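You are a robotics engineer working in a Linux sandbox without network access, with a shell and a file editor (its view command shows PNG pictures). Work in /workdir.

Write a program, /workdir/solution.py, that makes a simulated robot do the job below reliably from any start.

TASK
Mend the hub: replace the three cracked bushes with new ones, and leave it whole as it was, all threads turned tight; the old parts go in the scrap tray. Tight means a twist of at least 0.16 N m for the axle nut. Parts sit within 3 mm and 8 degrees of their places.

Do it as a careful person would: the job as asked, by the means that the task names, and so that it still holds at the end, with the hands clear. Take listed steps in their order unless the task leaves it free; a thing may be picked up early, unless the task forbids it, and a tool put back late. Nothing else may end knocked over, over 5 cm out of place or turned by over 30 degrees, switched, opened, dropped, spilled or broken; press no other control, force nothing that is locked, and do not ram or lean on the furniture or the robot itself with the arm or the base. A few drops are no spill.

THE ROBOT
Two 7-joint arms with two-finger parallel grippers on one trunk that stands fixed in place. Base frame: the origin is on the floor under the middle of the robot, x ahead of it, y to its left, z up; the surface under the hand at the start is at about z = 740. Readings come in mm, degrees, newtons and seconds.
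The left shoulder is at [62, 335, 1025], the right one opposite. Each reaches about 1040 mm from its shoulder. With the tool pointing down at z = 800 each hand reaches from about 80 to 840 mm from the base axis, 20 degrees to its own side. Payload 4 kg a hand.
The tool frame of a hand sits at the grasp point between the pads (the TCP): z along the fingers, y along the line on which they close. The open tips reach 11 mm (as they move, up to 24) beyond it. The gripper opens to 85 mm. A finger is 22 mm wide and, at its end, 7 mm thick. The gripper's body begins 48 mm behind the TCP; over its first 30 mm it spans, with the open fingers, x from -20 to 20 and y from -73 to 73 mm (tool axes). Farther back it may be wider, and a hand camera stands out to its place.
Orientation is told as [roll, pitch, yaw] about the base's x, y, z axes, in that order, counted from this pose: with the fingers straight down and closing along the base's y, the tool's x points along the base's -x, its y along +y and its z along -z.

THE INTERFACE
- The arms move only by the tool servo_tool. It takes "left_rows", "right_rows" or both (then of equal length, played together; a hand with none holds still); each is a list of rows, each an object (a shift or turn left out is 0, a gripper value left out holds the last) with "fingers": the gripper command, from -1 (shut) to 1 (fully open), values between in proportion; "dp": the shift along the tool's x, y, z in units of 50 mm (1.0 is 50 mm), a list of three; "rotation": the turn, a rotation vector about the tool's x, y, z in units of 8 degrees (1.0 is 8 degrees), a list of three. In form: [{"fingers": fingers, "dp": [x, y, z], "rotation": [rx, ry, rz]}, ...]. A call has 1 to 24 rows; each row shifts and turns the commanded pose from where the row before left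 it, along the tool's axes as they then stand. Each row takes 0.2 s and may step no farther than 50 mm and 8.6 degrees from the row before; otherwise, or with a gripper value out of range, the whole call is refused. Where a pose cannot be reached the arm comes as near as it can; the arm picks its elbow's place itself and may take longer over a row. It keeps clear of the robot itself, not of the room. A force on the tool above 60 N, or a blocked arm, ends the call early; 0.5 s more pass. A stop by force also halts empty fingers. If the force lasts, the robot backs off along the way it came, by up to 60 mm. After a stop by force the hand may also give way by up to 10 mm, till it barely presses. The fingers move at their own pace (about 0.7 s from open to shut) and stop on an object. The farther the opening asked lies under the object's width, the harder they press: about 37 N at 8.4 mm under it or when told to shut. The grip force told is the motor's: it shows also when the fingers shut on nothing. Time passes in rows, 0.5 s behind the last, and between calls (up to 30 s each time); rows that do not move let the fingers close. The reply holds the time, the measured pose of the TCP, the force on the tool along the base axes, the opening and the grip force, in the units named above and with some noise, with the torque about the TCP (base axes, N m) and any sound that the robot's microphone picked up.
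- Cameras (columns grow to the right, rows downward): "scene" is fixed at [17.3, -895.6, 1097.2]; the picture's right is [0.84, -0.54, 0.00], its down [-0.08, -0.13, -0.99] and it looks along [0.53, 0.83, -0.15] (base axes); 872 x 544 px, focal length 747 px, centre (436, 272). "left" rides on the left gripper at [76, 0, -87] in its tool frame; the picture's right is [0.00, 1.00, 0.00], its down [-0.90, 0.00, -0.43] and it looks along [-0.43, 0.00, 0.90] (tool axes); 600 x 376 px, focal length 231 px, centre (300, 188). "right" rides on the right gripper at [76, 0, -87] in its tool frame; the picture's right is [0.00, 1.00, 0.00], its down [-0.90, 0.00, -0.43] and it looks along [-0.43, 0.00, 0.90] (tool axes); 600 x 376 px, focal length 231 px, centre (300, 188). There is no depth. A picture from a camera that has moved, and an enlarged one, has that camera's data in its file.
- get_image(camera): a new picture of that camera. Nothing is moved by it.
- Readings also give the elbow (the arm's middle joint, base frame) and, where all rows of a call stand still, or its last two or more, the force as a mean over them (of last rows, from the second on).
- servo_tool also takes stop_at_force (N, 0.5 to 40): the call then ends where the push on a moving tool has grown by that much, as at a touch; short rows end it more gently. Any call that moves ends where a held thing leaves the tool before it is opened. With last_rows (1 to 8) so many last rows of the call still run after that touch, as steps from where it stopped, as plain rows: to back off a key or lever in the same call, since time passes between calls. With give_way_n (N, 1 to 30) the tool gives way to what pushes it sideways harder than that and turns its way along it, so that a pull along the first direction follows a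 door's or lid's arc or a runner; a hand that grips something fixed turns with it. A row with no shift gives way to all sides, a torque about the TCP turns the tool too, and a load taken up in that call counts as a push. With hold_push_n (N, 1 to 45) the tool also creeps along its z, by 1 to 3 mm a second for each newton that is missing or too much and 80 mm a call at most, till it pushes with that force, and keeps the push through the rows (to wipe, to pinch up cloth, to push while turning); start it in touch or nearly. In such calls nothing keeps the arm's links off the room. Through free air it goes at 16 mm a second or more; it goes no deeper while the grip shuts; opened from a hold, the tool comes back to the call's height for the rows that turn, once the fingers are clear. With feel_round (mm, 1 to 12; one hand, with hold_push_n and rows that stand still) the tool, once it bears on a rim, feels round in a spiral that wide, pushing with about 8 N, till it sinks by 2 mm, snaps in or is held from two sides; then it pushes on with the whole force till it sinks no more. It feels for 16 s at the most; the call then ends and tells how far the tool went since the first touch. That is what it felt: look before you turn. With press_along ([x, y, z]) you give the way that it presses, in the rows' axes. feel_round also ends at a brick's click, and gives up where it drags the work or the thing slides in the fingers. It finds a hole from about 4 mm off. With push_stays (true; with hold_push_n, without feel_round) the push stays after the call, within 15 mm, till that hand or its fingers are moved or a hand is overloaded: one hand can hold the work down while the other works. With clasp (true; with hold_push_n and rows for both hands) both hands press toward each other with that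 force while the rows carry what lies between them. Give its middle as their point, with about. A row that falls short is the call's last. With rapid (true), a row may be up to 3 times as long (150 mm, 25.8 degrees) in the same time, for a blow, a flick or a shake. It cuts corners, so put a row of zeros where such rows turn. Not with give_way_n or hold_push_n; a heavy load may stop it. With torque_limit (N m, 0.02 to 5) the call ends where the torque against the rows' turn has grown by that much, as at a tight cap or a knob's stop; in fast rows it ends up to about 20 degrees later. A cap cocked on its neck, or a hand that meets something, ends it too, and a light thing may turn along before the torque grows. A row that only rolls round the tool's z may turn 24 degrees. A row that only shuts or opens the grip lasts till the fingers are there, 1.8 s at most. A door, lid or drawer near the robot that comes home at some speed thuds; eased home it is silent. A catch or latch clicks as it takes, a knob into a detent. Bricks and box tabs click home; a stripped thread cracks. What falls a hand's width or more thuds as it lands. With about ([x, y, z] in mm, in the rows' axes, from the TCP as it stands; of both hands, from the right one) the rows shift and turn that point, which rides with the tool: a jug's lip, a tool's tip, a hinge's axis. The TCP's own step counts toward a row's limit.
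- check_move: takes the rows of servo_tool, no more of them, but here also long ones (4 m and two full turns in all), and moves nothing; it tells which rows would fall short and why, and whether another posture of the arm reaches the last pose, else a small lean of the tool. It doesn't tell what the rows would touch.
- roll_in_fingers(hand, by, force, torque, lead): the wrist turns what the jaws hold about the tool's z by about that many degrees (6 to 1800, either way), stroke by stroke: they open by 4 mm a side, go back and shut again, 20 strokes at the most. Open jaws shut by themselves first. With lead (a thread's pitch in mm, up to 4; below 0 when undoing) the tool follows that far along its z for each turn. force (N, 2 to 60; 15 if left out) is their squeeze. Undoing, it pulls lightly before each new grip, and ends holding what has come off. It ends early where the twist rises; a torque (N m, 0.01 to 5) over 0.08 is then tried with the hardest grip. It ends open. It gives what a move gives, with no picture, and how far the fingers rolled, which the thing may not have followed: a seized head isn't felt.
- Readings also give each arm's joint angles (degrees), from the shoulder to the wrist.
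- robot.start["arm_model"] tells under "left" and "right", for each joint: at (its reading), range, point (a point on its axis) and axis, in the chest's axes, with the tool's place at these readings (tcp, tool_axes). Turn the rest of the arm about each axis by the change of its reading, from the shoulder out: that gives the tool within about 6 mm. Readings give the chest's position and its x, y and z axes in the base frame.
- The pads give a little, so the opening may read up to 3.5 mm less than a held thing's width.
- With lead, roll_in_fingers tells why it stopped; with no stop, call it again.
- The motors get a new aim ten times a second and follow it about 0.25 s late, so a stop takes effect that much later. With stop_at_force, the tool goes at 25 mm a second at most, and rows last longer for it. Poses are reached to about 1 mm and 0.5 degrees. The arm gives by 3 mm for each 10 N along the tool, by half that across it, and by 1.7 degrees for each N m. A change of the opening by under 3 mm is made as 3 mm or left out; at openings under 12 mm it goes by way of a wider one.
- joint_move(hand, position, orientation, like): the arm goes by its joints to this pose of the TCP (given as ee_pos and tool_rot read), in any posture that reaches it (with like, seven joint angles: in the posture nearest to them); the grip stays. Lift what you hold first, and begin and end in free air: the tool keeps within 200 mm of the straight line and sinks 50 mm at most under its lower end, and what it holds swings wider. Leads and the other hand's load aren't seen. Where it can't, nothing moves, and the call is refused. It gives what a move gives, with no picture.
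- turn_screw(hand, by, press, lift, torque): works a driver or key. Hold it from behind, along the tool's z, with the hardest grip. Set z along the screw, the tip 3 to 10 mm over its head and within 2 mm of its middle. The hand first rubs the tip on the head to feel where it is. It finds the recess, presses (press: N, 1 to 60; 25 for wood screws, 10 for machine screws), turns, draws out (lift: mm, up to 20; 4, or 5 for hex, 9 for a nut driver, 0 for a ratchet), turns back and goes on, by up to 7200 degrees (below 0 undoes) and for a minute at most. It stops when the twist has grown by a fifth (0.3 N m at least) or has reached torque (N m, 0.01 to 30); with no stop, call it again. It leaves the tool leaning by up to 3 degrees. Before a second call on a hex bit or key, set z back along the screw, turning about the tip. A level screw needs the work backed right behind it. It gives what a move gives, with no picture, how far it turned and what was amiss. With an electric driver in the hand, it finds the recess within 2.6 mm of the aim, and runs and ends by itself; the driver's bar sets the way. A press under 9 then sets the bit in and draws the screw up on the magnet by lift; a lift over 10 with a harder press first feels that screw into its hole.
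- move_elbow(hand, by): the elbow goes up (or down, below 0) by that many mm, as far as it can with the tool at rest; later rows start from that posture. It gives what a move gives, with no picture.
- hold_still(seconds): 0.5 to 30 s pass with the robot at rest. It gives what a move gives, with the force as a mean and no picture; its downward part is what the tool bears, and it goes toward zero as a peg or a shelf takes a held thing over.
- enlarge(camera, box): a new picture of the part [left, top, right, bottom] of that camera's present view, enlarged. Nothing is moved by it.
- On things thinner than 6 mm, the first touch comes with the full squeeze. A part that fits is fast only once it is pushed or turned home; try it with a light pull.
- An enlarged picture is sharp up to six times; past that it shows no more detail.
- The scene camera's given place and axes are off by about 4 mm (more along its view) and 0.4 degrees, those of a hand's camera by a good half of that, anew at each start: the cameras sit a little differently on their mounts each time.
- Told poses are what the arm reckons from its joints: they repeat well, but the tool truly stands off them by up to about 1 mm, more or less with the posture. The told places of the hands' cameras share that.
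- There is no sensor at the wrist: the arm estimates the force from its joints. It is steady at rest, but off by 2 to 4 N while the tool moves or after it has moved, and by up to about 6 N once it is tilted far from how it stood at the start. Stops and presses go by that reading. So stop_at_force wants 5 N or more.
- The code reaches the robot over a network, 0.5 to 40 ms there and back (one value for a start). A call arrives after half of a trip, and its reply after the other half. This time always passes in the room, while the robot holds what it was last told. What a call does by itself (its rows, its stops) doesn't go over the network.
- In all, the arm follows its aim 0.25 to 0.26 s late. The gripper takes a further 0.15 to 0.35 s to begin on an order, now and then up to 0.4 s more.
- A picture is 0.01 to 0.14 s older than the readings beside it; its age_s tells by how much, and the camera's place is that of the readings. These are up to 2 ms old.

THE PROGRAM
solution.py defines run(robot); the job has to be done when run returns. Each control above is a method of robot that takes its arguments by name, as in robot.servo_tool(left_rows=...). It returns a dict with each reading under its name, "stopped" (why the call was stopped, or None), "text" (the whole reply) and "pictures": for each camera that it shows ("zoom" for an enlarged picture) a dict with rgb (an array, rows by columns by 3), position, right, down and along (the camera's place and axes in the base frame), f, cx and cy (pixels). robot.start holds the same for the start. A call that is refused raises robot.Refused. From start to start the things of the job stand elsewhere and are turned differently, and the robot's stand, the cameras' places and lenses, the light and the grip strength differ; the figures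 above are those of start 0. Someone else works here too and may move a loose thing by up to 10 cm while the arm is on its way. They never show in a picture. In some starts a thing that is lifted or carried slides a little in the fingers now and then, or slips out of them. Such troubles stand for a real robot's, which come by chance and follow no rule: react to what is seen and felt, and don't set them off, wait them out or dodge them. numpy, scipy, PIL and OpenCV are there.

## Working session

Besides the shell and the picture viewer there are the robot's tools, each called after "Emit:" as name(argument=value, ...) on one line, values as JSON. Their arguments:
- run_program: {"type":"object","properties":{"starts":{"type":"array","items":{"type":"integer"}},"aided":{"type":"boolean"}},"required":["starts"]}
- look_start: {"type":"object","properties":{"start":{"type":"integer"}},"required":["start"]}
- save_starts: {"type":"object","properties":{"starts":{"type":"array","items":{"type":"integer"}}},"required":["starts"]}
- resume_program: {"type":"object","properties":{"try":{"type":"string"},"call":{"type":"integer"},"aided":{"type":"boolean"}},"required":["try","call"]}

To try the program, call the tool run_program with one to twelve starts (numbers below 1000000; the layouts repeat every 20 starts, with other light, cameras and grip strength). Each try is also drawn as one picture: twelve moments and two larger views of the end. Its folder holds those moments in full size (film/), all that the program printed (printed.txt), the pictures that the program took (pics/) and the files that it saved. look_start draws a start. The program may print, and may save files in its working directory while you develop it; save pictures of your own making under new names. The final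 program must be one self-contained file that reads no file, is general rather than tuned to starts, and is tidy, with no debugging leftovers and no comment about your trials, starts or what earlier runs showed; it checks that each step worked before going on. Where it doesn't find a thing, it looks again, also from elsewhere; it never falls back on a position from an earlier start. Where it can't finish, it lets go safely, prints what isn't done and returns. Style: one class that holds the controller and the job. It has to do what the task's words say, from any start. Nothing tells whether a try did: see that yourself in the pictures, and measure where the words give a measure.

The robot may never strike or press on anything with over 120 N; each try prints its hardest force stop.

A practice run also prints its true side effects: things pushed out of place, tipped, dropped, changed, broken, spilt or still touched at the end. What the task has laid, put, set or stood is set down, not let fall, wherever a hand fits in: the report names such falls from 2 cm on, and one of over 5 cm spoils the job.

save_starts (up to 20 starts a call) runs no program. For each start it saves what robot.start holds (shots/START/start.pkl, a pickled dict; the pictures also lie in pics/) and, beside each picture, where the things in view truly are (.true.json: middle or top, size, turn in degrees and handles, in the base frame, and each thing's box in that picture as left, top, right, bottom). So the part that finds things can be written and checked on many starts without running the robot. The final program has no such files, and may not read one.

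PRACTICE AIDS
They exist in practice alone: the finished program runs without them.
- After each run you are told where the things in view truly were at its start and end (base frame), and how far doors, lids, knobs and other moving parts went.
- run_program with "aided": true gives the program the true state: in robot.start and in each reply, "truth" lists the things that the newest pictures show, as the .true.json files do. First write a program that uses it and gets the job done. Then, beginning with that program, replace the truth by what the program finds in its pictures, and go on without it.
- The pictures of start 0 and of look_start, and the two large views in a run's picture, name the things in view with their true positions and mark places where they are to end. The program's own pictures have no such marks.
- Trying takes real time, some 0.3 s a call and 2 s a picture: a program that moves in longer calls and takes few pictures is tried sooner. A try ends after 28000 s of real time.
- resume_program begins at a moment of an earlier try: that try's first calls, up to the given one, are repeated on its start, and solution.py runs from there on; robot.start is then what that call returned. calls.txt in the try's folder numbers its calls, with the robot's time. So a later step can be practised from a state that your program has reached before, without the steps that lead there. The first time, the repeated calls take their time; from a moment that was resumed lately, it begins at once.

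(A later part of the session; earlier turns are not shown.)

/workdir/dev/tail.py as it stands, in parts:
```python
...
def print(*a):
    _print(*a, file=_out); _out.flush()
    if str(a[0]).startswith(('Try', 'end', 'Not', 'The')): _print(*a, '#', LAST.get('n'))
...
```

Emit:
run_program(starts=[400,401,402,403,404,405,406,407,408,409,410,411])

```text
start 400: the program ran to its end; ended at 739 s after 428 calls; force stops 0; side effects: none; picture: runs/057_start400/film.png
truly, at the start (base frame, mm): damper bush middle [487.0, 70.0, 765.0], turned -179.0 degrees; damper bush middle [460.0, -26.0, 765.0], turned -30.0 degrees; damper bush middle [559.0, -257.0, 765.0], turned -97.0 degrees; sprocket carrier middle [453.0, -195.0, 844.0], turned -90.0 degrees; axle collar middle [453.0, -195.0, 876.0], turned -90.0 degrees; thick washer middle [453.0, -195.0, 886.0], turned -90.0 degrees; axle nut middle [453.0, -195.0, 894.0], turned -90.0 degrees; scrap top [378.0, -7.0, 756.0], turned -89.0 degrees; rear hub middle [453.0, -195.0, 828.0], turned -90.0 degrees; scrap tray middle [378.0, -7.0, 767.0], turned -89.0 degrees; rear hub board middle [428.0, -195.0, 750.0], turned -90.0 degrees; rear hub leaflet middle [750.0, -211.0, 873.0], turned -81.0 degrees
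truly, at the end (base frame, mm): damper bush middle [482.0, -224.0, 825.0], turned -175.0 degrees; damper bush middle [482.0, -166.0, 825.0], turned -4.0 degrees; damper bush middle [424.0, -166.0, 825.0], turned -97.0 degrees; sprocket carrier middle [454.0, -195.0, 844.0], turned -90.0 degrees; axle collar middle [454.0, -195.0, 876.0], turned -35.0 degrees; thick washer middle [453.0, -195.0, 886.0], turned -105.0 degrees; axle nut middle [453.0, -195.0, 894.0], turned 45.0 degrees; cracked bush middle [377.0, -8.0, 769.0], turned -135.0 degrees; cracked bush middle [378.0, 32.0, 769.0], turned -45.0 degrees; cracked bush middle [378.0, -42.0, 769.0], turned -120.0 degrees; scrap top [378.0, -7.0, 756.0], turned -89.0 degrees; rear hub middle [453.0, -195.0, 828.0], turned -90.0 degrees; rear hub board middle [428.0, -195.0, 750.0], turned -90.0 degrees; scrap tray middle [378.0, -7.0, 767.0], turned -89.0 degrees; rear hub leaflet middle [750.0, -211.0, 873.0], turned -81.0 degrees
Trying to put the carrier back: the carrier left the fingers
Trying to put the collar back: the collar left the fingers
The hub is mended.

start 401: the program ran to its end; ended at 630 s after 360 calls; force stops 0; side effects: none; picture: runs/057_start401/film.png
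truly, at the start (base frame, mm): damper bush middle [473.0, 73.0, 765.0], turned 53.0 degrees; damper bush middle [445.0, 131.0, 765.0], turned 138.0 degrees; damper bush middle [342.0, -101.0, 765.0], turned 66.0 degrees; sprocket carrier middle [453.0, -145.0, 844.0], turned -90.0 degrees; axle collar middle [453.0, -145.0, 876.0], turned -90.0 degrees; thick washer middle [453.0, -145.0, 886.0], turned -90.0 degrees; axle nut middle [453.0, -145.0, 894.0], turned -90.0 degrees; cracked bush middle [482.0, -116.0, 825.0], turned -90.0 degrees; cracked bush middle [424.0, -116.0, 825.0], turned -90.0 degrees; scrap top [333.0, 50.0, 756.0], turned -90.0 degrees; scrap tray middle [333.0, 50.0, 767.0], turned -90.0 degrees; rear hub middle [453.0, -145.0, 828.0], turned -90.0 degrees; rear hub board middle [428.0, -145.0, 750.0], turned -90.0 degrees
truly, at the end (base frame, mm): damper bush middle [424.0, -117.0, 825.0], turned -7.0 degrees; damper bush middle [482.0, -175.0, 825.0], turned 153.0 degrees; damper bush middle [482.0, -117.0, 825.0], turned -9.0 degrees; sprocket carrier middle [453.0, -146.0, 844.0], turned -90.0 degrees; axle collar middle [453.0, -146.0, 876.0], turned 73.0 degrees; thick washer middle [453.0, -146.0, 886.0], turned -62.0 degrees; axle nut middle [453.0, -146.0, 894.0], turned 43.0 degrees; cracked bush middle [333.0, 49.0, 769.0], turned -135.0 degrees; cracked bush middle [333.0, 89.0, 769.0], turned -45.0 degrees; cracked bush middle [333.0, 13.0, 769.0], turned -120.0 degrees; scrap top [333.0, 50.0, 756.0], turned -90.0 degrees; rear hub middle [453.0, -146.0, 828.0], turned -90.0 degrees; rear hub board middle [428.0, -146.0, 750.0], turned -90.0 degrees; scrap tray middle [333.0, 50.0, 767.0], turned -90.0 degrees; rear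 hub leaflet middle [710.0, -108.0, 873.0], turned -91.0 degrees
The hub is mended.

start 402: the program ran to its end; ended at 703 s after 365 calls; force stops 0; side effects: none; picture: runs/057_start402/film.png
truly, at the start (base frame, mm): damper bush middle [514.0, 161.0, 753.0], turned 132.0 degrees; damper bush middle [571.0, 78.0, 765.0], turned -46.0 degrees; damper bush middle [556.0, -24.0, 765.0], turned -36.0 degrees; sprocket carrier middle [503.0, -145.0, 844.0], turned -90.0 degrees; axle collar middle [503.0, -145.0, 876.0], turned -90.0 degrees; thick washer middle [503.0, -145.0, 886.0], turned -90.0 degrees; axle nut middle [503.0, -145.0, 894.0], turned -90.0 degrees; cracked bush middle [532.0, -116.0, 825.0], turned -90.0 degrees; cracked bush middle [474.0, -116.0, 825.0], turned -90.0 degrees; scrap top [408.0, 5.0, 756.0], turned -7.0 degrees; scrap tray middle [408.0, 5.0, 767.0], turned -7.0 degrees; rear hub middle [503.0, -145.0, 828.0], turned -90.0 degrees; rear hub board middle [478.0, -145.0, 750.0], turned -90.0 degrees
truly, at the end (base frame, mm): damper bush middle [532.0, -116.0, 825.0], turned 101.0 degrees; damper bush middle [474.0, -116.0, 825.0], turned -120.0 degrees; damper bush middle [532.0, -174.0, 825.0], turned -24.0 degrees; sprocket carrier middle [503.0, -145.0, 844.0], turned -90.0 degrees; axle collar middle [503.0, -145.0, 876.0], turned 165.0 degrees; thick washer middle [503.0, -144.0, 886.0], turned -121.0 degrees; axle nut middle [503.0, -145.0, 894.0], turned 110.0 degrees; cracked bush middle [409.0, 4.0, 769.0], turned -90.0 degrees; cracked bush middle [373.0, 9.0, 769.0], turned -135.0 degrees; cracked bush middle [444.0, 0.0, 769.0], turned -30.0 degrees; scrap top [408.0, 5.0,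 756.0], turned -7.0 degrees; rear hub middle [503.0, -145.0, 828.0], turned -90.0 degrees; rear hub board middle [478.0, -145.0, 750.0], turned -90.0 degrees; scrap tray middle [408.0, 5.0, 767.0], turned -7.0 degrees; rear hub leaflet middle [803.0, -186.0, 873.0], turned -101.0 degrees
Trying to put the collar back: the collar left the fingers
The hub is mended.

start 403: the program ran to its end; ended at 622 s after 369 calls; force stops 0; side effects: none; picture: runs/057_start403/film.png
truly, at the start (base frame, mm): damper bush middle [557.0, -104.0, 765.0], turned -9.0 degrees; damper bush middle [456.0, 159.0, 765.0], turned 33.0 degrees; damper bush middle [443.0, 26.0, 765.0], turned -56.0 degrees; sprocket carrier middle [453.0, -95.0, 844.0], turned -90.0 degrees; axle collar middle [453.0, -95.0, 876.0], turned -90.0 degrees; thick washer middle [453.0, -95.0, 886.0], turned -90.0 degrees; axle nut middle [453.0, -95.0, 894.0], turned -90.0 degrees; scrap top [333.0, 100.0, 756.0], turned -90.0 degrees; rear hub middle [453.0, -95.0, 828.0], turned -90.0 degrees; rear hub board middle [428.0, -95.0, 750.0], turned -90.0 degrees; scrap tray middle [333.0, 100.0, 767.0], turned -90.0 degrees; blue work shirt middle [544.0, 405.0, 788.0], its own corners (two of the hem, then the upper outer ends) [[551.0, 499.0, 748.0], [561.0, 391.0, 746.0], [428.0, 505.0, 756.0], [614.0, 464.0, 745.0]], the middle of its top edge [493.0, 300.0, 748.0], 12% lying open
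truly, at the end (base frame, mm): damper bush middle [425.0, -66.0, 825.0], turned -38.0 degrees; damper bush middle [483.0, -124.0, 825.0], turned 33.0 degrees; damper bush middle [483.0, -67.0, 825.0], turned -86.0 degrees; sprocket carrier middle [454.0, -96.0, 844.0], turned -90.0 degrees; axle collar middle [453.0, -95.0, 876.0], turned -91.0 degrees; thick washer middle [454.0, -95.0, 886.0], turned 26.0 degrees; axle nut middle [454.0, -95.0, 894.0], turned 133.0 degrees; cracked bush middle [334.0, 100.0, 769.0], turned -135.0 degrees; cracked bush middle [334.0, 137.0, 769.0], turned -45.0 degrees; cracked bush middle [334.0, 64.0, 769.0], turned -120.0 degrees; scrap top [334.0, 100.0, 756.0], turned -90.0 degrees; rear hub middle [454.0, -95.0, 828.0], turned -90.0 degrees; rear hub board middle [429.0, -95.0, 750.0], turned -90.0 degrees; scrap tray middle [334.0, 100.0, 767.0], turned -90.0 degrees; rear hub leaflet middle [740.0, -38.0, 873.0], turned -100.0 degrees; blue work shirt middle [544.0, 405.0, 788.0], its own corners (two of the hem, then the upper outer ends) [[551.0, 499.0, 748.0], [561.0, 391.0, 746.0], [428.0, 505.0, 756.0], [614.0, 464.0, 745.0]], the middle of its top edge [493.0, 300.0, 748.0], 12% lying open
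Trying to put the washer back: stopped in row 1 (right hand): the held thing left the tool; the commanded pose is now the measured one
The hub is mended.

start 404: the program ran to its end; ended at 662 s after 362 calls; force stops 0; side effects: none; picture: runs/057_start404/film.png
truly, at the start (base frame, mm): damper bush middle [653.0, 112.0, 765.0], turned 45.0 degrees; damper bush middle [663.0, 58.0, 765.0], turned 45.0 degrees; damper bush middle [673.0, -124.0, 765.0], turned -119.0 degrees; sprocket carrier middle [553.0, -95.0, 844.0], turned -90.0 degrees; axle collar middle [553.0, -95.0, 876.0], turned -90.0 degrees; thick washer middle [553.0, -95.0, 886.0], turned -90.0 degrees; axle nut middle [553.0, -95.0, 894.0], turned -90.0 degrees; scrap top [433.0, 100.0, 756.0], turned -90.0 degrees; scrap tray middle [433.0, 100.0, 767.0], turned -90.0 degrees; rear hub middle [553.0, -95.0, 828.0], turned -90.0 degrees
truly, at the end (base frame, mm): damper bush middle [582.0, -65.0, 825.0], turned 165.0 degrees; damper bush middle [582.0, -123.0, 825.0], turned -119.0 degrees; damper bush middle [524.0, -65.0, 825.0], turned -116.0 degrees; sprocket carrier middle [553.0, -95.0, 844.0], turned -90.0 degrees; axle collar middle [553.0, -94.0, 876.0], turned -105.0 degrees; thick washer middle [553.0, -94.0, 886.0], turned -106.0 degrees; axle nut middle [553.0, -94.0, 894.0], turned 109.0 degrees; cracked bush middle [433.0, 100.0, 769.0], turned -134.0 degrees; cracked bush middle [433.0, 140.0, 769.0], turned -45.0 degrees; cracked bush middle [434.0, 65.0, 769.0], turned -120.0 degrees; scrap top [433.0, 101.0, 756.0], turned -90.0 degrees; rear hub middle [553.0, -94.0, 828.0], turned -90.0 degrees; rear hub board middle [528.0, -95.0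, 750.0], turned -90.0 degrees; scrap tray middle [433.0, 101.0, 767.0], turned -90.0 degrees; rear hub leaflet middle [833.0, -120.0, 873.0], turned -83.0 degrees
The hub is mended.

start 405: the program ran to its end; ended at 654 s after 392 calls; force stops 0; side effects: none; picture: runs/057_start405/film.png
truly, at the start (base frame, mm): damper bush middle [503.0, 188.0, 765.0], turned 94.0 degrees; damper bush middle [497.0, 267.0, 754.0], turned 5.0 degrees; damper bush middle [584.0, 263.0, 754.0], turned 1.0 degrees; sprocket carrier middle [503.0, -45.0, 844.0], turned -90.0 degrees; axle collar middle [503.0, -45.0, 876.0], turned -90.0 degrees; thick washer middle [503.0, -45.0, 886.0], turned -90.0 degrees; axle nut middle [503.0, -45.0, 894.0], turned -90.0 degrees; scrap top [383.0, 150.0, 756.0], turned -90.0 degrees; scrap tray middle [383.0, 150.0, 767.0], turned -90.0 degrees; rear hub middle [503.0, -45.0, 828.0], turned -90.0 degrees; blue work shirt middle [618.0, 470.0, 788.0], its own corners (two of the hem, then the upper outer ends) [[614.0, 565.0, 748.0], [636.0, 458.0, 746.0], [492.0, 556.0, 756.0], [681.0, 536.0, 745.0]], the middle of its top edge [579.0, 361.0, 748.0], 12% lying open; orange washing basket middle [595.0, 463.0, 782.0], turned -93.0 degrees; rear hub board middle [478.0, -45.0, 750.0], turned -90.0 degrees
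truly, at the end (base frame, mm): damper bush middle [532.0, -16.0, 825.0], turned 65.0 degrees; damper bush middle [473.0, -16.0, 825.0], turned -34.0 degrees; damper bush middle [532.0, -74.0, 825.0], turned 38.0 degrees; sprocket carrier middle [502.0, -45.0, 844.0], turned -90.0 degrees; axle collar middle [503.0, -45.0, 876.0], turned -105.0 degrees; thick washer middle [503.0, -45.0, 886.0], turned -90.0 degrees; axle nut middle [503.0, -45.0, 894.0], turned 117.0 degrees; cracked bush middle [383.0, 150.0, 769.0], turned -135.0 degrees; cracked bush middle [384.0, 115.0, 769.0], turned -30.0 degrees; cracked bush middle [384.0, 189.0, 769.0], turned -114.0 degrees; scrap top [383.0, 150.0, 756.0], turned -90.0 degrees; rear hub middle [503.0, -45.0, 828.0], turned -90.0 degrees; rear hub board middle [478.0, -45.0, 750.0], turned -90.0 degrees; scrap tray middle [383.0, 150.0, 767.0], turned -90.0 degrees; rear hub leaflet middle [770.0, 42.0, 873.0], turned -95.0 degrees
The hub is mended.

start 406: the program ran to its end; ended at 637 s after 365 calls; force stops 0; side effects: none; picture: runs/057_start406/film.png
truly, at the start (base frame, mm): damper bush middle [574.0, 20.0, 765.0], turned 16.0 degrees; damper bush middle [343.0, 23.0, 765.0], turned -99.0 degrees; damper bush middle [491.0, 189.0, 765.0], turned 125.0 degrees; sprocket carrier middle [453.0, 5.0, 844.0], turned -90.0 degrees; axle collar middle [453.0, 5.0, 876.0], turned -90.0 degrees; thick washer middle [453.0, 5.0, 886.0], turned -90.0 degrees; axle nut middle [453.0, 5.0, 894.0], turned -90.0 degrees; scrap top [333.0, 200.0, 756.0], turned -90.0 degrees; scrap tray middle [333.0, 200.0, 767.0], turned -90.0 degrees; rear hub middle [453.0, 5.0, 828.0], turned -90.0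 degrees; rear hub board middle [428.0, 5.0, 750.0], turned -90.0 degrees
truly, at the end (base frame, mm): damper bush middle [482.0, -24.0, 825.0], turned 3.0 degrees; damper bush middle [482.0, 34.0, 825.0], turned -84.0 degrees; damper bush middle [424.0, 34.0, 825.0], turned 35.0 degrees; sprocket carrier middle [453.0, 5.0, 844.0], turned -90.0 degrees; axle collar middle [453.0, 6.0, 876.0], turned -90.0 degrees; thick washer middle [453.0, 5.0, 886.0], turned -64.0 degrees; axle nut middle [453.0, 5.0, 894.0], turned 79.0 degrees; cracked bush middle [333.0, 200.0, 769.0], turned -135.0 degrees; cracked bush middle [333.0, 164.0, 769.0], turned -30.0 degrees; cracked bush middle [334.0, 236.0, 769.0], turned -120.0 degrees; scrap top [333.0, 200.0, 756.0], turned -90.0 degrees; rear hub middle [453.0, 5.0, 828.0], turned -90.0 degrees; rear hub board middle [428.0, 5.0, 750.0], turned -90.0 degrees; scrap tray middle [333.0, 200.0, 767.0], turned -90.0 degrees; blue work shirt middle [518.0, 543.0, 788.0], its own corners (two of the hem, then the upper outer ends) [[511.0, 637.0, 748.0], [537.0, 532.0, 746.0], [389.0, 625.0, 756.0], [579.0, 611.0, 745.0]], the middle of its top edge [483.0, 432.0, 748.0], 12% lying open; orange washing basket middle [495.0, 535.0, 782.0], turned -91.0 degrees
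Trying to fit new bush 3: the new bush left the fingers
The hub is mended.

start 407: the program ran to its end; ended at 870 s after 381 calls; force stops 0; side effects: none; picture: runs/057_start407/film.png
truly, at the start (base frame, mm): damper bush middle [579.0, -164.0, 765.0], turned -158.0 degrees; damper bush middle [539.0, -70.0, 765.0], turned -46.0 degrees; damper bush middle [461.0, 113.0, 754.0], turned 178.0 degrees; sprocket carrier middle [453.0, -195.0, 844.0], turned -90.0 degrees; axle collar middle [453.0, -195.0, 876.0], turned -90.0 degrees; thick washer middle [453.0, -195.0, 886.0], turned -90.0 degrees; axle nut middle [453.0, -195.0, 894.0], turned -90.0 degrees; scrap top [333.0, 0.0, 756.0], turned -90.0 degrees; rear hub middle [453.0, -195.0, 828.0], turned -90.0 degrees; scrap tray middle [333.0, 0.0, 767.0], turned -90.0 degrees; rear hub board middle [428.0, -195.0, 750.0], turned -90.0 degrees
truly, at the end (base frame, mm): damper bush middle [482.0, -167.0, 825.0], turned 96.0 degrees; damper bush middle [424.0, -166.0, 825.0], turned 28.0 degrees; damper bush middle [481.0, -224.0, 825.0], turned -85.0 degrees; sprocket carrier middle [453.0, -195.0, 844.0], turned -91.0 degrees; axle collar middle [453.0, -196.0, 876.0], turned -92.0 degrees; thick washer middle [452.0, -196.0, 886.0], turned -34.0 degrees; axle nut middle [453.0, -195.0, 894.0], turned 25.0 degrees; cracked bush middle [332.0, -1.0, 769.0], turned -135.0 degrees; cracked bush middle [333.0, 36.0, 769.0], turned -30.0 degrees; cracked bush middle [333.0, -35.0, 769.0], turned -120.0 degrees; scrap top [333.0, 0.0, 756.0], turned -90.0 degrees; rear hub middle [453.0, -195.0, 828.0], turned -90.0 degrees; rear hub board middle [428.0, -195.0, 750.0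], turned -90.0 degrees; scrap tray middle [333.0, 0.0, 767.0], turned -90.0 degrees; rear hub leaflet middle [742.0, -137.0, 873.0], turned -96.0 degrees
Trying to tighten the nut: the nut is not tight on the washer
The hub is mended.

start 408: the program ran to its end; ended at 653 s after 364 calls; force stops 0; side effects: none; picture: runs/057_start408/film.png
truly, at the start (base frame, mm): damper bush middle [504.0, 256.0, 753.0], turned 178.0 degrees; damper bush middle [621.0, 0.0, 765.0], turned 147.0 degrees; damper bush middle [565.0, 89.0, 765.0], turned 120.0 degrees; sprocket carrier middle [503.0, -45.0, 844.0], turned -90.0 degrees; axle collar middle [503.0, -45.0, 876.0], turned -90.0 degrees; thick washer middle [503.0, -45.0, 886.0], turned -90.0 degrees; axle nut middle [503.0, -45.0, 894.0], turned -90.0 degrees; cracked bush middle [532.0, -16.0, 825.0], turned -90.0 degrees; cracked bush middle [474.0, -16.0, 825.0], turned -90.0 degrees; scrap top [404.0, 127.0, 756.0], turned -86.0 degrees; rear hub middle [503.0, -45.0, 828.0], turned -90.0 degrees; scrap tray middle [404.0, 127.0, 767.0], turned -86.0 degrees; rear hub board middle [478.0, -45.0, 750.0], turned -90.0 degrees
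truly, at the end (base frame, mm): damper bush middle [531.0, -74.0, 825.0], turned -168.0 degrees; damper bush middle [474.0, -16.0, 825.0], turned 57.0 degrees; damper bush middle [532.0, -16.0, 825.0], turned 75.0 degrees; sprocket carrier middle [503.0, -45.0, 844.0], turned -90.0 degrees; axle collar middle [503.0, -45.0, 876.0], turned -92.0 degrees; thick washer middle [503.0, -45.0, 886.0], turned -93.0 degrees; axle nut middle [502.0, -45.0, 894.0], turned 113.0 degrees; cracked bush middle [405.0, 126.0, 769.0], turned -136.0 degrees; cracked bush middle [400.0, 165.0, 769.0], turned -30.0 degrees; cracked bush middle [405.0, 93.0, 769.0], turned -120.0 degrees; scrap top [404.0, 127.0, 756.0], turned -86.0 degrees; rear hub middle [502.0, -45.0, 828.0], turned -90.0 degrees; rear hub board middle [478.0, -45.0, 750.0], turned -90.0 degrees; scrap tray middle [404.0, 127.0, 767.0], turned -86.0 degrees; rear hub leaflet middle [793.0, -64.0, 873.0], turned -79.0 degrees
The hub is mended.

start 409: the program ran to its end; ended at 649 s after 375 calls; force stops 0; side effects: none; picture: runs/057_start409/film.png
truly, at the start (base frame, mm): damper bush middle [572.0, 91.0, 765.0], turned 47.0 degrees; damper bush middle [602.0, 197.0, 765.0], turned -168.0 degrees; damper bush middle [611.0, -116.0, 765.0], turned 119.0 degrees; sprocket carrier middle [503.0, -45.0, 844.0], turned -90.0 degrees; axle collar middle [503.0, -45.0, 876.0], turned -90.0 degrees; thick washer middle [503.0, -45.0, 886.0], turned -90.0 degrees; axle nut middle [503.0, -45.0, 894.0], turned -90.0 degrees; cracked bush middle [474.0, -16.0, 825.0], turned -90.0 degrees; scrap top [417.0, 125.0, 756.0], turned 127.0 degrees; scrap tray middle [417.0, 125.0, 767.0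], turned 127.0 degrees; rear hub middle [503.0, -45.0, 828.0], turned -90.0 degrees; rear hub board middle [478.0, -45.0, 750.0], turned -90.0 degrees
truly, at the end (base frame, mm): damper bush middle [474.0, -17.0, 825.0], turned -12.0 degrees; damper bush middle [532.0, -75.0, 825.0], turned -138.0 degrees; damper bush middle [532.0, -17.0, 825.0], turned 45.0 degrees; sprocket carrier middle [502.0, -46.0, 844.0], turned -91.0 degrees; axle collar middle [503.0, -45.0, 876.0], turned -105.0 degrees; thick washer middle [503.0, -45.0, 886.0], turned -90.0 degrees; axle nut middle [503.0, -46.0, 894.0], turned 120.0 degrees; cracked bush middle [417.0, 124.0, 769.0], turned -90.0 degrees; cracked bush middle [396.0, 154.0, 769.0], turned 0.0 degrees; cracked bush middle [438.0, 96.0, 769.0], turned -105.0 degrees; scrap top [417.0, 125.0, 756.0], turned 127.0 degrees; rear hub middle [503.0, -46.0, 828.0], turned -90.0 degrees; rear hub board middle [478.0, -45.0, 750.0], turned -90.0 degrees; scrap tray middle [417.0, 125.0, 767.0], turned 127.0 degrees; rear hub leaflet middle [773.0, -21.0, 873.0], turned -90.0 degrees; blue work shirt middle [573.0, 498.0, 788.0], its own corners (two of the hem, then the upper outer ends) [[522.0, 578.0, 748.0], [595.0, 498.0, 746.0], [420.0, 508.0, 756.0], [594.0, 587.0, 745.0]], the middle of its top edge [595.0, 384.0, 748.0], 12% lying open
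The hub is mended.

start 410: the program ran to its end; ended at 637 s after 373 calls; force stops 0; side effects: none; picture: runs/057_start410/film.png
truly, at the start (base frame, mm): damper bush middle [467.0, 163.0, 765.0], turned -168.0 degrees; damper bush middle [553.0, 148.0, 765.0], turned 95.0 degrees; damper bush middle [575.0, 89.0, 765.0], turned 151.0 degrees; sprocket carrier middle [453.0, -95.0, 844.0], turned -90.0 degrees; axle collar middle [453.0, -95.0, 876.0], turned -90.0 degrees; thick washer middle [453.0, -95.0, 886.0], turned -90.0 degrees; axle nut middle [453.0, -95.0, 894.0], turned -90.0 degrees; cracked bush middle [482.0, -66.0, 825.0], turned -90.0 degrees; cracked bush middle [424.0, -66.0, 825.0], turned -90.0 degrees; scrap top [333.0, 100.0, 756.0], turned -90.0 degrees; scrap tray middle [333.0, 100.0, 767.0], turned -90.0 degrees; rear hub middle [453.0, -95.0, 828.0], turned -90.0 degrees; rear hub board middle [428.0, -95.0, 750.0], turned -90.0 degrees
truly, at the end (base frame, mm): damper bush middle [482.0, -124.0, 825.0], turned 165.0 degrees; damper bush middle [424.0, -65.0, 825.0], turned 156.0 degrees; damper bush middle [482.0, -66.0, 825.0], turned 61.0 degrees; sprocket carrier middle [453.0, -95.0, 844.0], turned -90.0 degrees; axle collar middle [453.0, -95.0, 876.0], turned -90.0 degrees; thick washer middle [453.0, -95.0, 886.0], turned 29.0 degrees; axle nut middle [453.0, -95.0, 894.0], turned 126.0 degrees; cracked bush middle [333.0, 100.0, 769.0], turned -135.0 degrees; cracked bush middle [333.0, 141.0, 769.0], turned -45.0 degrees; cracked bush middle [334.0, 64.0, 769.0], turned -120.0 degrees; scrap top [333.0, 101.0, 756.0], turned -90.0 degrees; rear hub middle [453.0, -95.0, 828.0],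 turned -90.0 degrees; rear hub board middle [428.0, -95.0, 750.0], turned -90.0 degrees; scrap tray middle [333.0, 101.0, 767.0], turned -90.0 degrees; rear hub leaflet middle [744.0, -21.0, 873.0], turned -92.0 degrees
The hub is mended.

start 411: the program ran to its end; ended at 593 s after 356 calls; force stops 0; side effects: none; picture: runs/057_start411/film.png
truly, at the start (base frame, mm): damper bush middle [630.0, 34.0, 765.0], turned 178.0 degrees; damper bush middle [502.0, 87.0, 765.0], turned -26.0 degrees; damper bush middle [390.0, -132.0, 765.0], turned -5.0 degrees; sprocket carrier middle [503.0, -145.0, 844.0], turned -90.0 degrees; axle collar middle [503.0, -145.0, 876.0], turned -90.0 degrees; thick washer middle [503.0, -145.0, 886.0], turned -90.0 degrees; axle nut middle [503.0, -145.0, 894.0], turned -90.0 degrees; scrap top [383.0, 50.0, 756.0], turned -90.0 degrees; rear hub middle [503.0, -145.0, 828.0], turned -90.0 degrees; scrap tray middle [383.0, 50.0, 767.0], turned -90.0 degrees; rear hub board middle [478.0, -145.0, 750.0], turned -90.0 degrees
truly, at the end (base frame, mm): damper bush middle [475.0, -116.0, 825.0], turned 164.0 degrees; damper bush middle [533.0, -174.0, 825.0], turned -26.0 degrees; damper bush middle [533.0, -116.0, 825.0], turned 55.0 degrees; sprocket carrier middle [504.0, -145.0, 844.0], turned -90.0 degrees; axle collar middle [504.0, -145.0, 876.0], turned -104.0 degrees; thick washer middle [503.0, -145.0, 886.0], turned -120.0 degrees; axle nut middle [504.0, -145.0, 894.0], turned 108.0 degrees; cracked bush middle [383.0, 50.0, 769.0], turned -135.0 degrees; cracked bush middle [384.0, 89.0, 769.0], turned -36.0 degrees; cracked bush middle [384.0, 15.0, 769.0], turned -123.0 degrees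; scrap top [384.0, 50.0, 756.0], turned -90.0 degrees; rear hub middle [504.0, -145.0, 828.0], turned -90.0 degrees; rear hub board middle [479.0, -145.0, 750.0], turned -90.0 degrees; scrap tray middle [384.0, 50.0, 767.0], turned -90.0 degrees; rear hub leaflet middle [765.0, -119.0, 873.0], turned -88.0 degrees
The hub is mended.
```

```bash
cd /workdir/runs; ls 057_start407; grep -h "roll_in" 057_start4*/calls.txt | cut -c1-260; tail -45 057_start407/calls.txt | cut -c1-200; cat 057_start407/printed.txt | tail -20 | cut -c1-300
```

```text
calls.txt
film
film.png
pics
printed.txt
solution.py
414 715.2 s roll_in_fingers
415 726.5 s roll_in_fingers
346 581.2 s roll_in_fingers
347 618.8 s roll_in_fingers
349 570.0 s roll_in_fingers
350 628.9 s roll_in_fingers
351 680.9 s roll_in_fingers
352 692.3 s roll_in_fingers
355 598.5 s roll_in_fingers
356 610.0 s roll_in_fingers
348 637.9 s roll_in_fingers
349 649.8 s roll_in_fingers
378 631.6 s roll_in_fingers
379 643.2 s roll_in_fingers
351 614.5 s roll_in_fingers
352 625.9 s roll_in_fingers
352 591.6 s roll_in_fingers
353 650.7 s roll_in_fingers
354 690.0 s roll_in_fingers
355 719.3 s roll_in_fingers
356 754.1 s roll_in_fingers
367 827.4 s roll_in_fingers
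368 857.0 s roll_in_fingers
350 619.0 s roll_in_fingers
351 640.5 s roll_in_fingers
361 624.1 s roll_in_fingers
362 635.6 s roll_in_fingers
359 603.2 s roll_in_fingers
360 625.0 s roll_in_fingers
342 569.5 s roll_in_fingers
343 581.0 s roll_in_fingers
337 495.9 s servo_tool
338 496.6 s servo_tool
339 499.2 s servo_tool
340 516.3 s servo_tool
341 518.0 s servo_tool
342 518.9 s servo_tool
343 519.6 s servo_tool
344 519.7 s enlarge
345 520.5 s servo_tool
346 522.2 s servo_tool
347 523.3 s servo_tool
348 527.7 s servo_tool
349 532.9 s servo_tool
350 538.1 s servo_tool
351 541.7 s servo_tool
352 591.6 s roll_in_fingers
353 650.7 s roll_in_fingers
354 690.0 s roll_in_fingers
355 719.3 s roll_in_fingers
356 754.1 s roll_in_fingers
357 755.2 s servo_tool
358 756.5 s servo_tool
359 756.6 s enlarge
360 758.2 s servo_tool
361 758.3 s enlarge
362 759.1 s servo_tool
363 760.8 s servo_tool
364 761.9 s servo_tool
365 766.2 s servo_tool
366 767.8 s servo_tool
367 827.4 s roll_in_fingers
368 857.0 s roll_in_fingers
369 857.9 s servo_tool
370 859.3 s servo_tool
371 859.3 s enlarge
372 862.8 s servo_tool
373 862.8 s enlarge
374 863.0 s get_image
375 864.9 s servo_tool
376 864.9 s enlarge
377 865.1 s get_image
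378 866.1 s servo_tool
379 866.1 s enlarge
380 866.2 s get_image
381 870.0 s servo_tool
Trying to tighten the nut: the nut is not tight on the washer
The hub is mended.
```

```bash
cd /workdir/runs; grep -n -B8 -A8 "left the tool" 057_start403/calls.txt | cut -c1-200
```

```text
(no output)
```

```bash
cd /workdir; cat > solution.py <<'E'
def nut(r):
    t = r.get('truth', []); t = t['things'] if isinstance(t, dict) else t
    return [(x['centre'], x['yaw']) for x in t if 'nut' in x['name']]
def run(robot):
    print(robot.start['text'][:300].replace('\n', ' | '))
    for k in range(5):
        r = robot.roll_in_fingers(hand="right", by=720, lead=1.75, torque=0.4)
        print(k, r['t'], r['right_ee_pos'], r['right_tool_rot'], r['right_width'], r['stopped'], {a: b for a, b in r.items() if 'roll' in a or 'twist' in a})
        print('   ', nut(robot.get_image(camera='right')))
E
```

```text
(no output)
```

Emit:
resume_program(try="057_start407", call=351, aided=true)

```text
start 407: the program ran to its end; ended at 748 s after 10 calls; force stops 0; side effects: none; picture: runs/058_start407/film.png
truly, at the start (base frame, mm): damper bush middle [579.0, -164.0, 765.0], turned -158.0 degrees; damper bush middle [539.0, -70.0, 765.0], turned -46.0 degrees; damper bush middle [461.0, 113.0, 754.0], turned 178.0 degrees; sprocket carrier middle [453.0, -195.0, 844.0], turned -90.0 degrees; axle collar middle [453.0, -195.0, 876.0], turned -90.0 degrees; thick washer middle [453.0, -195.0, 886.0], turned -90.0 degrees; axle nut middle [453.0, -195.0, 894.0], turned -90.0 degrees; scrap top [333.0, 0.0, 756.0], turned -90.0 degrees; rear hub middle [453.0, -195.0, 828.0], turned -90.0 degrees; scrap tray middle [333.0, 0.0, 767.0], turned -90.0 degrees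; rear hub board middle [428.0, -195.0, 750.0], turned -90.0 degrees
truly, at the end (base frame, mm): damper bush middle [482.0, -167.0, 825.0], turned 96.0 degrees; damper bush middle [423.0, -166.0, 825.0], turned 28.0 degrees; damper bush middle [481.0, -225.0, 825.0], turned -84.0 degrees; sprocket carrier middle [453.0, -195.0, 844.0], turned -90.0 degrees; axle collar middle [453.0, -196.0, 876.0], turned -91.0 degrees; thick washer middle [452.0, -196.0, 886.0], turned -31.0 degrees; axle nut middle [453.0, -196.0, 894.0], turned 30.0 degrees; cracked bush middle [332.0, -1.0, 769.0], turned -135.0 degrees; cracked bush middle [333.0, 36.0, 769.0], turned -30.0 degrees; cracked bush middle [333.0, -35.0, 769.0], turned -120.0 degrees; scrap top [333.0, 0.0, 756.0], turned -90.0 degrees; rear hub middle [453.0, -196.0, 828.0], turned -90.0 degrees; rear hub board middle [428.0, -195.0, 750.0], turned -90.0 degrees; scrap tray middle [333.0, 0.0, 767.0], turned -90.0 degrees; rear hub leaflet middle [742.0, -137.0, 873.0], turned -96.0 degrees
t: 541.7 | left_ee_pos: [279.6, 499.8, 1100.1] | left_tool_rot: [0.0, 0.1, 90.2] | left_force: [-0.2, 0.7, -1.0] | left_ft_torque: [0.14, 0.07, 0.04] | left_width: 85.1 | left_finger_force: 0.0 | left_joint angles: [-54.3, -4.5, -14.7, 100.6, -1.2, 83.7, 129.7] | left_elbow: [35.0, 304.8, 1443.8] | right_ee_pos: [452
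0 591.6 [452.5, -196.0, 921.7] [0.4, -0.7, 45.7] 29.2 None {'fingers rolled': 720.0}
    [([453.0, -195.0, 899.0], 16.0)]
1 650.8 [452.0, -196.4, 920.2] [0.6, -0.9, 45.2] 29.2 None {'fingers rolled': 720.0}
    [([453.0, -195.0, 895.0], 15.0)]
2 690.0 [452.7, -197.1, 919.5] [-0.6, -1.4, 119.8] 29.2 the twist at the wrist rose to the torque asked for {'fingers rolled': 340.0}
    [([453.0, -195.0, 894.0], 32.0)]
3 713.3 [453.1, -197.3, 924.1] [-1.6, -0.3, 161.1] 11.2 the grip shut on nothing {'fingers rolled': 140.0}
    [([453.0, -196.0, 894.0], 30.0)]
4 748.0 [452.2, -196.4, 924.4] [-0.4, -1.3, 92.7] 19.3 it turns too hard, or the strokes slip, at about 0.22 N m {'fingers rolled': 230.0}
    [([453.0, -196.0, 894.0], 30.0)]
```

```bash
cd /workdir; cat > solution.py <<'E'
def nut(r):
    t = r.get('truth', []); t = t['things'] if isinstance(t, dict) else t
    return [(x['centre'], x['yaw']) for x in t if 'nut' in x['name']]
def run(robot):
    r = robot.start; print(r['t'], r['right_ee_pos'], r['right_tool_rot'], r['right_width'], r['right_force'], r['stopped'], nut(robot.get_image(camera='right')))
    for k in range(4):
        r = robot.roll_in_fingers(hand="right", by=720, lead=1.75, torque=0.4)
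        print(k, r['t'], r['right_ee_pos'], r['right_tool_rot'], r['right_width'], r['stopped'], r.get('fingers rolled'), nut(robot.get_image(camera='right')))
E
grep -c . runs/057_start401/calls.txt
```

```text
360
```

Emit:
resume_program(try="057_start401", call=345, aided=true)

```text
start 401: the program ran to its end; ended at 644 s after 9 calls; force stops 0; side effects: none; picture: runs/059_start401/film.png
truly, at the start (base frame, mm): damper bush middle [473.0, 73.0, 765.0], turned 53.0 degrees; damper bush middle [445.0, 131.0, 765.0], turned 138.0 degrees; damper bush middle [342.0, -101.0, 765.0], turned 66.0 degrees; sprocket carrier middle [453.0, -145.0, 844.0], turned -90.0 degrees; axle collar middle [453.0, -145.0, 876.0], turned -90.0 degrees; thick washer middle [453.0, -145.0, 886.0], turned -90.0 degrees; axle nut middle [453.0, -145.0, 894.0], turned -90.0 degrees; cracked bush middle [482.0, -116.0, 825.0], turned -90.0 degrees; cracked bush middle [424.0, -116.0, 825.0], turned -90.0 degrees; scrap top [333.0, 50.0, 756.0], turned -90.0 degrees; scrap tray middle [333.0, 50.0, 767.0], turned -90.0 degrees; rear hub middle [453.0, -145.0, 828.0], turned -90.0 degrees; rear hub board middle [428.0, -145.0, 750.0], turned -90.0 degrees
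truly, at the end (base frame, mm): damper bush middle [424.0, -117.0, 825.0], turned -7.0 degrees; damper bush middle [482.0, -175.0, 825.0], turned 153.0 degrees; damper bush middle [482.0, -117.0, 825.0], turned -9.0 degrees; sprocket carrier middle [453.0, -146.0, 844.0], turned -90.0 degrees; axle collar middle [453.0, -146.0, 876.0], turned 72.0 degrees; thick washer middle [453.0, -146.0, 886.0], turned -62.0 degrees; axle nut middle [453.0, -146.0, 894.0], turned 42.0 degrees; cracked bush middle [333.0, 49.0, 769.0], turned -135.0 degrees; cracked bush middle [333.0, 89.0, 769.0], turned -45.0 degrees; cracked bush middle [333.0, 13.0, 769.0], turned -120.0 degrees; scrap top [333.0, 50.0, 756.0], turned -90.0 degrees; rear hub middle [453.0, -146.0, 828.0], turned -90.0 degrees; rear hub board middle [428.0, -146.0, 750.0], turned -90.0 degrees; rear hub leaflet middle [710.0, -108.0, 873.0], turned -91.0 degrees; scrap tray middle [333.0, 50.0, 767.0], turned -90.0 degrees
569.9 [451.9, -147.3, 914.1] [-0.1, 0.0, -98.6] 20.2 [0.5, -1.7, 0.6] stopped in row 7 (right hand): the torque grew by the amount asked; the commanded pose is now the measured one [([453.0, -146.0, 894.0], 45.0)]
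0 581.3 [451.7, -147.2, 914.3] [-0.1, 0.0, -107.0] 30.2 the twist at the wrist rose to the torque asked for 2.0 [([453.0, -146.0, 894.0], 45.0)]
1 592.8 [451.7, -147.0, 914.3] [0.1, -0.1, -109.3] 29.5 the twist at the wrist rose to the torque asked for 1.0 [([453.0, -146.0, 894.0], 45.0)]
2 622.9 [451.3, -145.2, 914.3] [0.0, 0.1, 130.8] 29.2 the twist at the wrist rose to the torque asked for 273.0 [([453.0, -146.0, 894.0], 43.0)]
3 644.5 [451.5, -146.2, 913.9] [-0.2, 0.2, 70.2] 29.2 the twist at the wrist rose to the torque asked for 57.0 [([453.0, -146.0, 894.0], 42.0)]
```

Emit:
resume_program(try="057_start410", call=358, aided=true)

```text
start 410: the program ran to its end; ended at 637 s after 9 calls; force stops 0; side effects: none; picture: runs/060_start410/film.png
truly, at the start (base frame, mm): damper bush middle [467.0, 163.0, 765.0], turned -168.0 degrees; damper bush middle [553.0, 148.0, 765.0], turned 95.0 degrees; damper bush middle [575.0, 89.0, 765.0], turned 151.0 degrees; sprocket carrier middle [453.0, -95.0, 844.0], turned -90.0 degrees; axle collar middle [453.0, -95.0, 876.0], turned -90.0 degrees; thick washer middle [453.0, -95.0, 886.0], turned -90.0 degrees; axle nut middle [453.0, -95.0, 894.0], turned -90.0 degrees; cracked bush middle [482.0, -66.0, 825.0], turned -90.0 degrees; cracked bush middle [424.0, -66.0, 825.0], turned -90.0 degrees; scrap top [333.0, 100.0, 756.0], turned -90.0 degrees; scrap tray middle [333.0, 100.0, 767.0], turned -90.0 degrees; rear hub middle [453.0, -95.0, 828.0], turned -90.0 degrees; rear hub board middle [428.0, -95.0, 750.0], turned -90.0 degrees
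truly, at the end (base frame, mm): damper bush middle [482.0, -124.0, 825.0], turned 165.0 degrees; damper bush middle [424.0, -65.0, 825.0], turned 156.0 degrees; damper bush middle [482.0, -66.0, 825.0], turned 61.0 degrees; sprocket carrier middle [453.0, -95.0, 844.0], turned -90.0 degrees; axle collar middle [453.0, -95.0, 876.0], turned -90.0 degrees; thick washer middle [453.0, -95.0, 886.0], turned 29.0 degrees; axle nut middle [453.0, -95.0, 894.0], turned 126.0 degrees; cracked bush middle [333.0, 100.0, 769.0], turned -135.0 degrees; cracked bush middle [333.0, 141.0, 769.0], turned -45.0 degrees; cracked bush middle [334.0, 64.0, 769.0], turned -120.0 degrees; scrap top [333.0, 101.0, 756.0], turned -90.0 degrees; rear hub middle [453.0, -95.0, 828.0], turned -90.0 degrees; rear hub board middle [428.0, -95.0, 750.0], turned -90.0 degrees; scrap tray middle [333.0, 101.0, 767.0], turned -90.0 degrees; rear hub leaflet middle [744.0, -21.0, 873.0], turned -92.0 degrees
592.0 [452.5, -93.3, 913.7] [-0.1, 0.0, -81.7] 19.2 [0.9, -1.2, 0.7] stopped in row 7 (right hand): the torque grew by the amount asked; the commanded pose is now the measured one [([453.0, -95.0, 894.0], 128.0)]
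0 603.2 [452.5, -93.3, 913.9] [0.1, -0.1, -84.1] 29.2 the twist at the wrist rose to the torque asked for 2.0 [([453.0, -95.0, 894.0], 128.0)]
1 614.6 [452.4, -92.3, 914.1] [0.3, -0.2, -85.2] 29.2 the twist at the wrist rose to the torque asked for 1.0 [([453.0, -95.0, 894.0], 127.0)]
2 626.0 [452.4, -91.8, 914.2] [0.3, -0.4, -85.6] 29.2 the twist at the wrist rose to the torque asked for 0.0 [([453.0, -95.0, 894.0], 127.0)]
3 637.1 [452.4, -91.5, 914.2] [0.4, -0.6, -85.5] 29.2 the twist at the wrist rose to the torque asked for 1.0 [([453.0, -95.0, 894.0], 126.0)]
```

```bash
cd /workdir; cat > solution.py <<'E'
def nut(r):
    t = r.get('truth', []); t = t['things'] if isinstance(t, dict) else t
    return [(x['centre'], x['yaw']) for x in t if 'nut' in x['name']]
def run(robot):
    r = robot.start; print(r['t'], r['right_ee_pos'], r['right_tool_rot'], r['right_width'], r['right_force'], r['stopped'], nut(robot.get_image(camera='right')))
    for k in range(6):
        r = robot.roll_in_fingers(hand="right", by=180, lead=1.75, torque=0.4, force=40)
        print(k, r['t'], r['right_ee_pos'], r['right_tool_rot'], r['right_width'], r['stopped'], r.get('fingers rolled'), nut(robot.get_image(camera='right')))
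E
```

```text
(no output)
```

Emit:
resume_program(try="057_start401", call=345, aided=true)

```text
start 401: the program ran to its end; ended at 659 s after 13 calls; force stops 0; side effects: none; picture: runs/061_start401/film.png
truly, at the start (base frame, mm): damper bush middle [473.0, 73.0, 765.0], turned 53.0 degrees; damper bush middle [445.0, 131.0, 765.0], turned 138.0 degrees; damper bush middle [342.0, -101.0, 765.0], turned 66.0 degrees; sprocket carrier middle [453.0, -145.0, 844.0], turned -90.0 degrees; axle collar middle [453.0, -145.0, 876.0], turned -90.0 degrees; thick washer middle [453.0, -145.0, 886.0], turned -90.0 degrees; axle nut middle [453.0, -145.0, 894.0], turned -90.0 degrees; cracked bush middle [482.0, -116.0, 825.0], turned -90.0 degrees; cracked bush middle [424.0, -116.0, 825.0], turned -90.0 degrees; scrap top [333.0, 50.0, 756.0], turned -90.0 degrees; scrap tray middle [333.0, 50.0, 767.0], turned -90.0 degrees; rear hub middle [453.0, -145.0, 828.0], turned -90.0 degrees; rear hub board middle [428.0, -145.0, 750.0], turned -90.0 degrees
truly, at the end (base frame, mm): damper bush middle [424.0, -117.0, 825.0], turned -7.0 degrees; damper bush middle [482.0, -117.0, 825.0], turned -9.0 degrees; sprocket carrier middle [453.0, -146.0, 844.0], turned -90.0 degrees; axle collar middle [453.0, -146.0, 876.0], turned 73.0 degrees; thick washer middle [453.0, -146.0, 886.0], turned -62.0 degrees; axle nut middle [453.0, -146.0, 894.0], turned 42.0 degrees; cracked bush middle [333.0, 49.0, 769.0], turned -135.0 degrees; cracked bush middle [333.0, 89.0, 769.0], turned -45.0 degrees; cracked bush middle [333.0, 13.0, 769.0], turned -120.0 degrees; scrap top [333.0, 50.0, 756.0], turned -90.0 degrees; rear hub middle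 [453.0, -146.0, 828.0], turned -90.0 degrees; rear hub board middle [428.0, -146.0, 750.0], turned -90.0 degrees; rear hub leaflet middle [710.0, -108.0, 873.0], turned -91.0 degrees; scrap tray middle [333.0, 50.0, 767.0], turned -90.0 degrees
569.9 [451.9, -147.3, 914.1] [-0.1, 0.0, -98.6] 20.2 [0.5, -1.7, 0.6] stopped in row 7 (right hand): the torque grew by the amount asked; the commanded pose is now the measured one [([453.0, -146.0, 894.0], 45.0)]
0 581.8 [451.7, -147.2, 914.3] [-0.1, 0.0, -106.6] 30.2 the twist at the wrist rose to the torque asked for 2.0 [([453.0, -146.0, 894.0], 45.0)]
1 604.6 [450.6, -146.3, 914.0] [0.2, -0.4, -168.0] 29.2 the twist at the wrist rose to the torque asked for 57.0 [([453.0, -146.0, 894.0], 44.0)]
2 616.6 [450.4, -146.4, 914.1] [0.3, -0.5, -168.9] 29.2 the twist at the wrist rose to the torque asked for 1.0 [([453.0, -146.0, 894.0], 44.0)]
3 628.3 [450.2, -146.4, 914.1] [0.3, -0.6, -169.1] 29.2 the twist at the wrist rose to the torque asked for 1.0 [([453.0, -146.0, 894.0], 44.0)]
4 639.1 [452.7, -145.4, 913.8] [-0.5, 0.6, 11.3] 29.2 None 180.0 [([453.0, -146.0, 894.0], 43.0)]
5 659.4 [451.5, -145.5, 913.9] [0.5, 0.0, 129.6] 29.2 the twist at the wrist rose to the torque asked for 1.0 [([453.0, -146.0, 894.0], 42.0)]
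```

Emit:
resume_program(try="057_start407", call=366, aided=true)

```text
start 407: the program ran to its end; ended at 898 s after 13 calls; force stops 0; side effects: none; picture: runs/062_start407/film.png
truly, at the start (base frame, mm): damper bush middle [579.0, -164.0, 765.0], turned -158.0 degrees; damper bush middle [539.0, -70.0, 765.0], turned -46.0 degrees; damper bush middle [461.0, 113.0, 754.0], turned 178.0 degrees; sprocket carrier middle [453.0, -195.0, 844.0], turned -90.0 degrees; axle collar middle [453.0, -195.0, 876.0], turned -90.0 degrees; thick washer middle [453.0, -195.0, 886.0], turned -90.0 degrees; axle nut middle [453.0, -195.0, 894.0], turned -90.0 degrees; scrap top [333.0, 0.0, 756.0], turned -90.0 degrees; rear hub middle [453.0, -195.0, 828.0], turned -90.0 degrees; scrap tray middle [333.0, 0.0, 767.0], turned -90.0 degrees; rear hub board middle [428.0, -195.0, 750.0], turned -90.0 degrees
truly, at the end (base frame, mm): sprocket carrier middle [453.0, -195.0, 844.0], turned -91.0 degrees; axle collar middle [453.0, -196.0, 876.0], turned -93.0 degrees; thick washer middle [452.0, -196.0, 886.0], turned -35.0 degrees; axle nut middle [453.0, -195.0, 894.0], turned 23.0 degrees; cracked bush middle [332.0, -1.0, 769.0], turned -135.0 degrees; cracked bush middle [333.0, 36.0, 769.0], turned -30.0 degrees; cracked bush middle [333.0, -35.0, 769.0], turned -120.0 degrees; scrap top [333.0, 0.0, 756.0], turned -90.0 degrees; rear hub middle [453.0, -195.0, 828.0], turned -90.0 degrees; rear hub board middle [428.0, -195.0, 750.0], turned -90.0 degrees; scrap tray middle [333.0, 0.0, 767.0], turned -90.0 degrees; rear hub leaflet middle [742.0, -137.0, 873.0], turned -96.0 degrees
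767.8 [451.9, -194.8, 915.5] [0.1, 0.1, -61.1] 19.3 [-0.3, 0.6, -0.8] stopped in row 4 (right hand): the torque grew by the amount asked; the commanded pose is now the measured one [([453.0, -195.0, 894.0], 31.0)]
0 777.4 [452.1, -196.1, 914.7] [-0.2, -0.2, 118.1] 29.2 None 180.0 [([453.0, -195.0, 894.0], 29.0)]
1 799.7 [451.6, -196.4, 915.7] [-0.2, 0.0, 118.6] 29.2 None 180.0 [([453.0, -195.0, 894.0], 28.0)]
2 812.2 [452.4, -196.3, 915.7] [-0.2, 0.0, 112.4] 29.5 the twist at the wrist rose to the torque asked for 1.0 [([453.0, -195.0, 894.0], 27.0)]
3 833.4 [452.6, -196.5, 916.5] [-0.1, -0.2, 113.8] 30.4 None 180.0 [([453.0, -195.0, 894.0], 26.0)]
4 856.0 [452.2, -195.4, 916.7] [-0.1, 0.0, 114.2] 29.2 None 180.0 [([453.0, -195.0, 894.0], 24.0)]
5 898.4 [452.2, -196.4, 917.5] [-0.3, -0.2, 100.4] 29.5 the twist at the wrist rose to the torque asked for 113.0 [([453.0, -195.0, 894.0], 23.0)]
```

```bash
cd /workdir; sed -i 's/torque=0.4, force=40/torque=0.3, force=60/; s/range(6)/range(8)/' solution.py; cat solution.py | tail -4
```

```text
    r = robot.start; print(r['t'], r['right_ee_pos'], r['right_tool_rot'], r['right_width'], r['right_force'], r['stopped'], nut(robot.get_image(camera='right')))
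    for k in range(8):
        r = robot.roll_in_fingers(hand="right", by=180, lead=1.75, torque=0.3, force=60)
        print(k, r['t'], r['right_ee_pos'], r['right_tool_rot'], r['right_width'], r['stopped'], r.get('fingers rolled'), nut(robot.get_image(camera='right')))
```

Emit:
resume_program(try="057_start407", call=366, aided=true)

```text
start 407: the program ran to its end; ended at 894 s after 17 calls; force stops 0; side effects: none; picture: runs/063_start407/film.png
truly, at the start (base frame, mm): damper bush middle [579.0, -164.0, 765.0], turned -158.0 degrees; damper bush middle [539.0, -70.0, 765.0], turned -46.0 degrees; damper bush middle [461.0, 113.0, 754.0], turned 178.0 degrees; sprocket carrier middle [453.0, -195.0, 844.0], turned -90.0 degrees; axle collar middle [453.0, -195.0, 876.0], turned -90.0 degrees; thick washer middle [453.0, -195.0, 886.0], turned -90.0 degrees; axle nut middle [453.0, -195.0, 894.0], turned -90.0 degrees; scrap top [333.0, 0.0, 756.0], turned -90.0 degrees; rear hub middle [453.0, -195.0, 828.0], turned -90.0 degrees; scrap tray middle [333.0, 0.0, 767.0], turned -90.0 degrees; rear hub board middle [428.0, -195.0, 750.0], turned -90.0 degrees
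truly, at the end (base frame, mm): sprocket carrier middle [453.0, -195.0, 844.0], turned -91.0 degrees; axle collar middle [453.0, -196.0, 876.0], turned -92.0 degrees; thick washer middle [452.0, -196.0, 886.0], turned -33.0 degrees; axle nut middle [453.0, -195.0, 894.0], turned 25.0 degrees; cracked bush middle [332.0, -1.0, 769.0], turned -135.0 degrees; cracked bush middle [333.0, 36.0, 769.0], turned -30.0 degrees; cracked bush middle [333.0, -35.0, 769.0], turned -120.0 degrees; scrap top [333.0, 0.0, 756.0], turned -90.0 degrees; rear hub middle [453.0, -195.0, 828.0], turned -90.0 degrees; rear hub board middle [428.0, -195.0, 750.0], turned -90.0 degrees; scrap tray middle [333.0, 0.0, 767.0], turned -90.0 degrees; rear hub leaflet middle [742.0, -137.0, 873.0], turned -96.0 degrees
767.8 [451.9, -194.8, 915.5] [0.1, 0.1, -61.1] 19.3 [-0.3, 0.6, -0.8] stopped in row 4 (right hand): the torque grew by the amount asked; the commanded pose is now the measured one [([453.0, -195.0, 894.0], 31.0)]
0 780.1 [451.9, -194.8, 915.6] [0.1, 0.0, -62.5] 29.5 the twist at the wrist rose to the torque asked for 0.0 [([453.0, -195.0, 894.0], 30.0)]
1 791.2 [452.2, -195.6, 915.1] [0.0, -0.1, 117.9] 29.2 None 180.0 [([453.0, -195.0, 894.0], 29.0)]
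2 804.3 [452.2, -195.8, 915.2] [0.0, 0.1, 113.5] 30.1 the twist at the wrist rose to the torque asked for 1.0 [([453.0, -195.0, 894.0], 28.0)]
3 819.9 [452.2, -195.7, 915.2] [-0.1, 0.1, 115.4] 30.4 the twist at the wrist rose to the torque asked for 42.0 [([453.0, -195.0, 894.0], 28.0)]
4 832.1 [452.2, -195.9, 915.4] [-0.1, 0.1, 115.0] 29.2 the twist at the wrist rose to the torque asked for 0.0 [([453.0, -195.0, 894.0], 27.0)]
5 857.3 [451.7, -196.4, 915.7] [-0.3, 0.2, 54.5] 29.2 the twist at the wrist rose to the torque asked for 57.0 [([453.0, -195.0, 894.0], 26.0)]
6 869.5 [451.8, -196.3, 915.9] [-0.3, 0.2, 54.3] 29.2 the twist at the wrist rose to the torque asked for 1.0 [([453.0, -195.0, 894.0], 26.0)]
7 894.4 [452.2, -195.5, 915.7] [0.3, 0.2, 113.5] 29.2 the twist at the wrist rose to the torque asked for 60.0 [([453.0, -195.0, 894.0], 25.0)]
```

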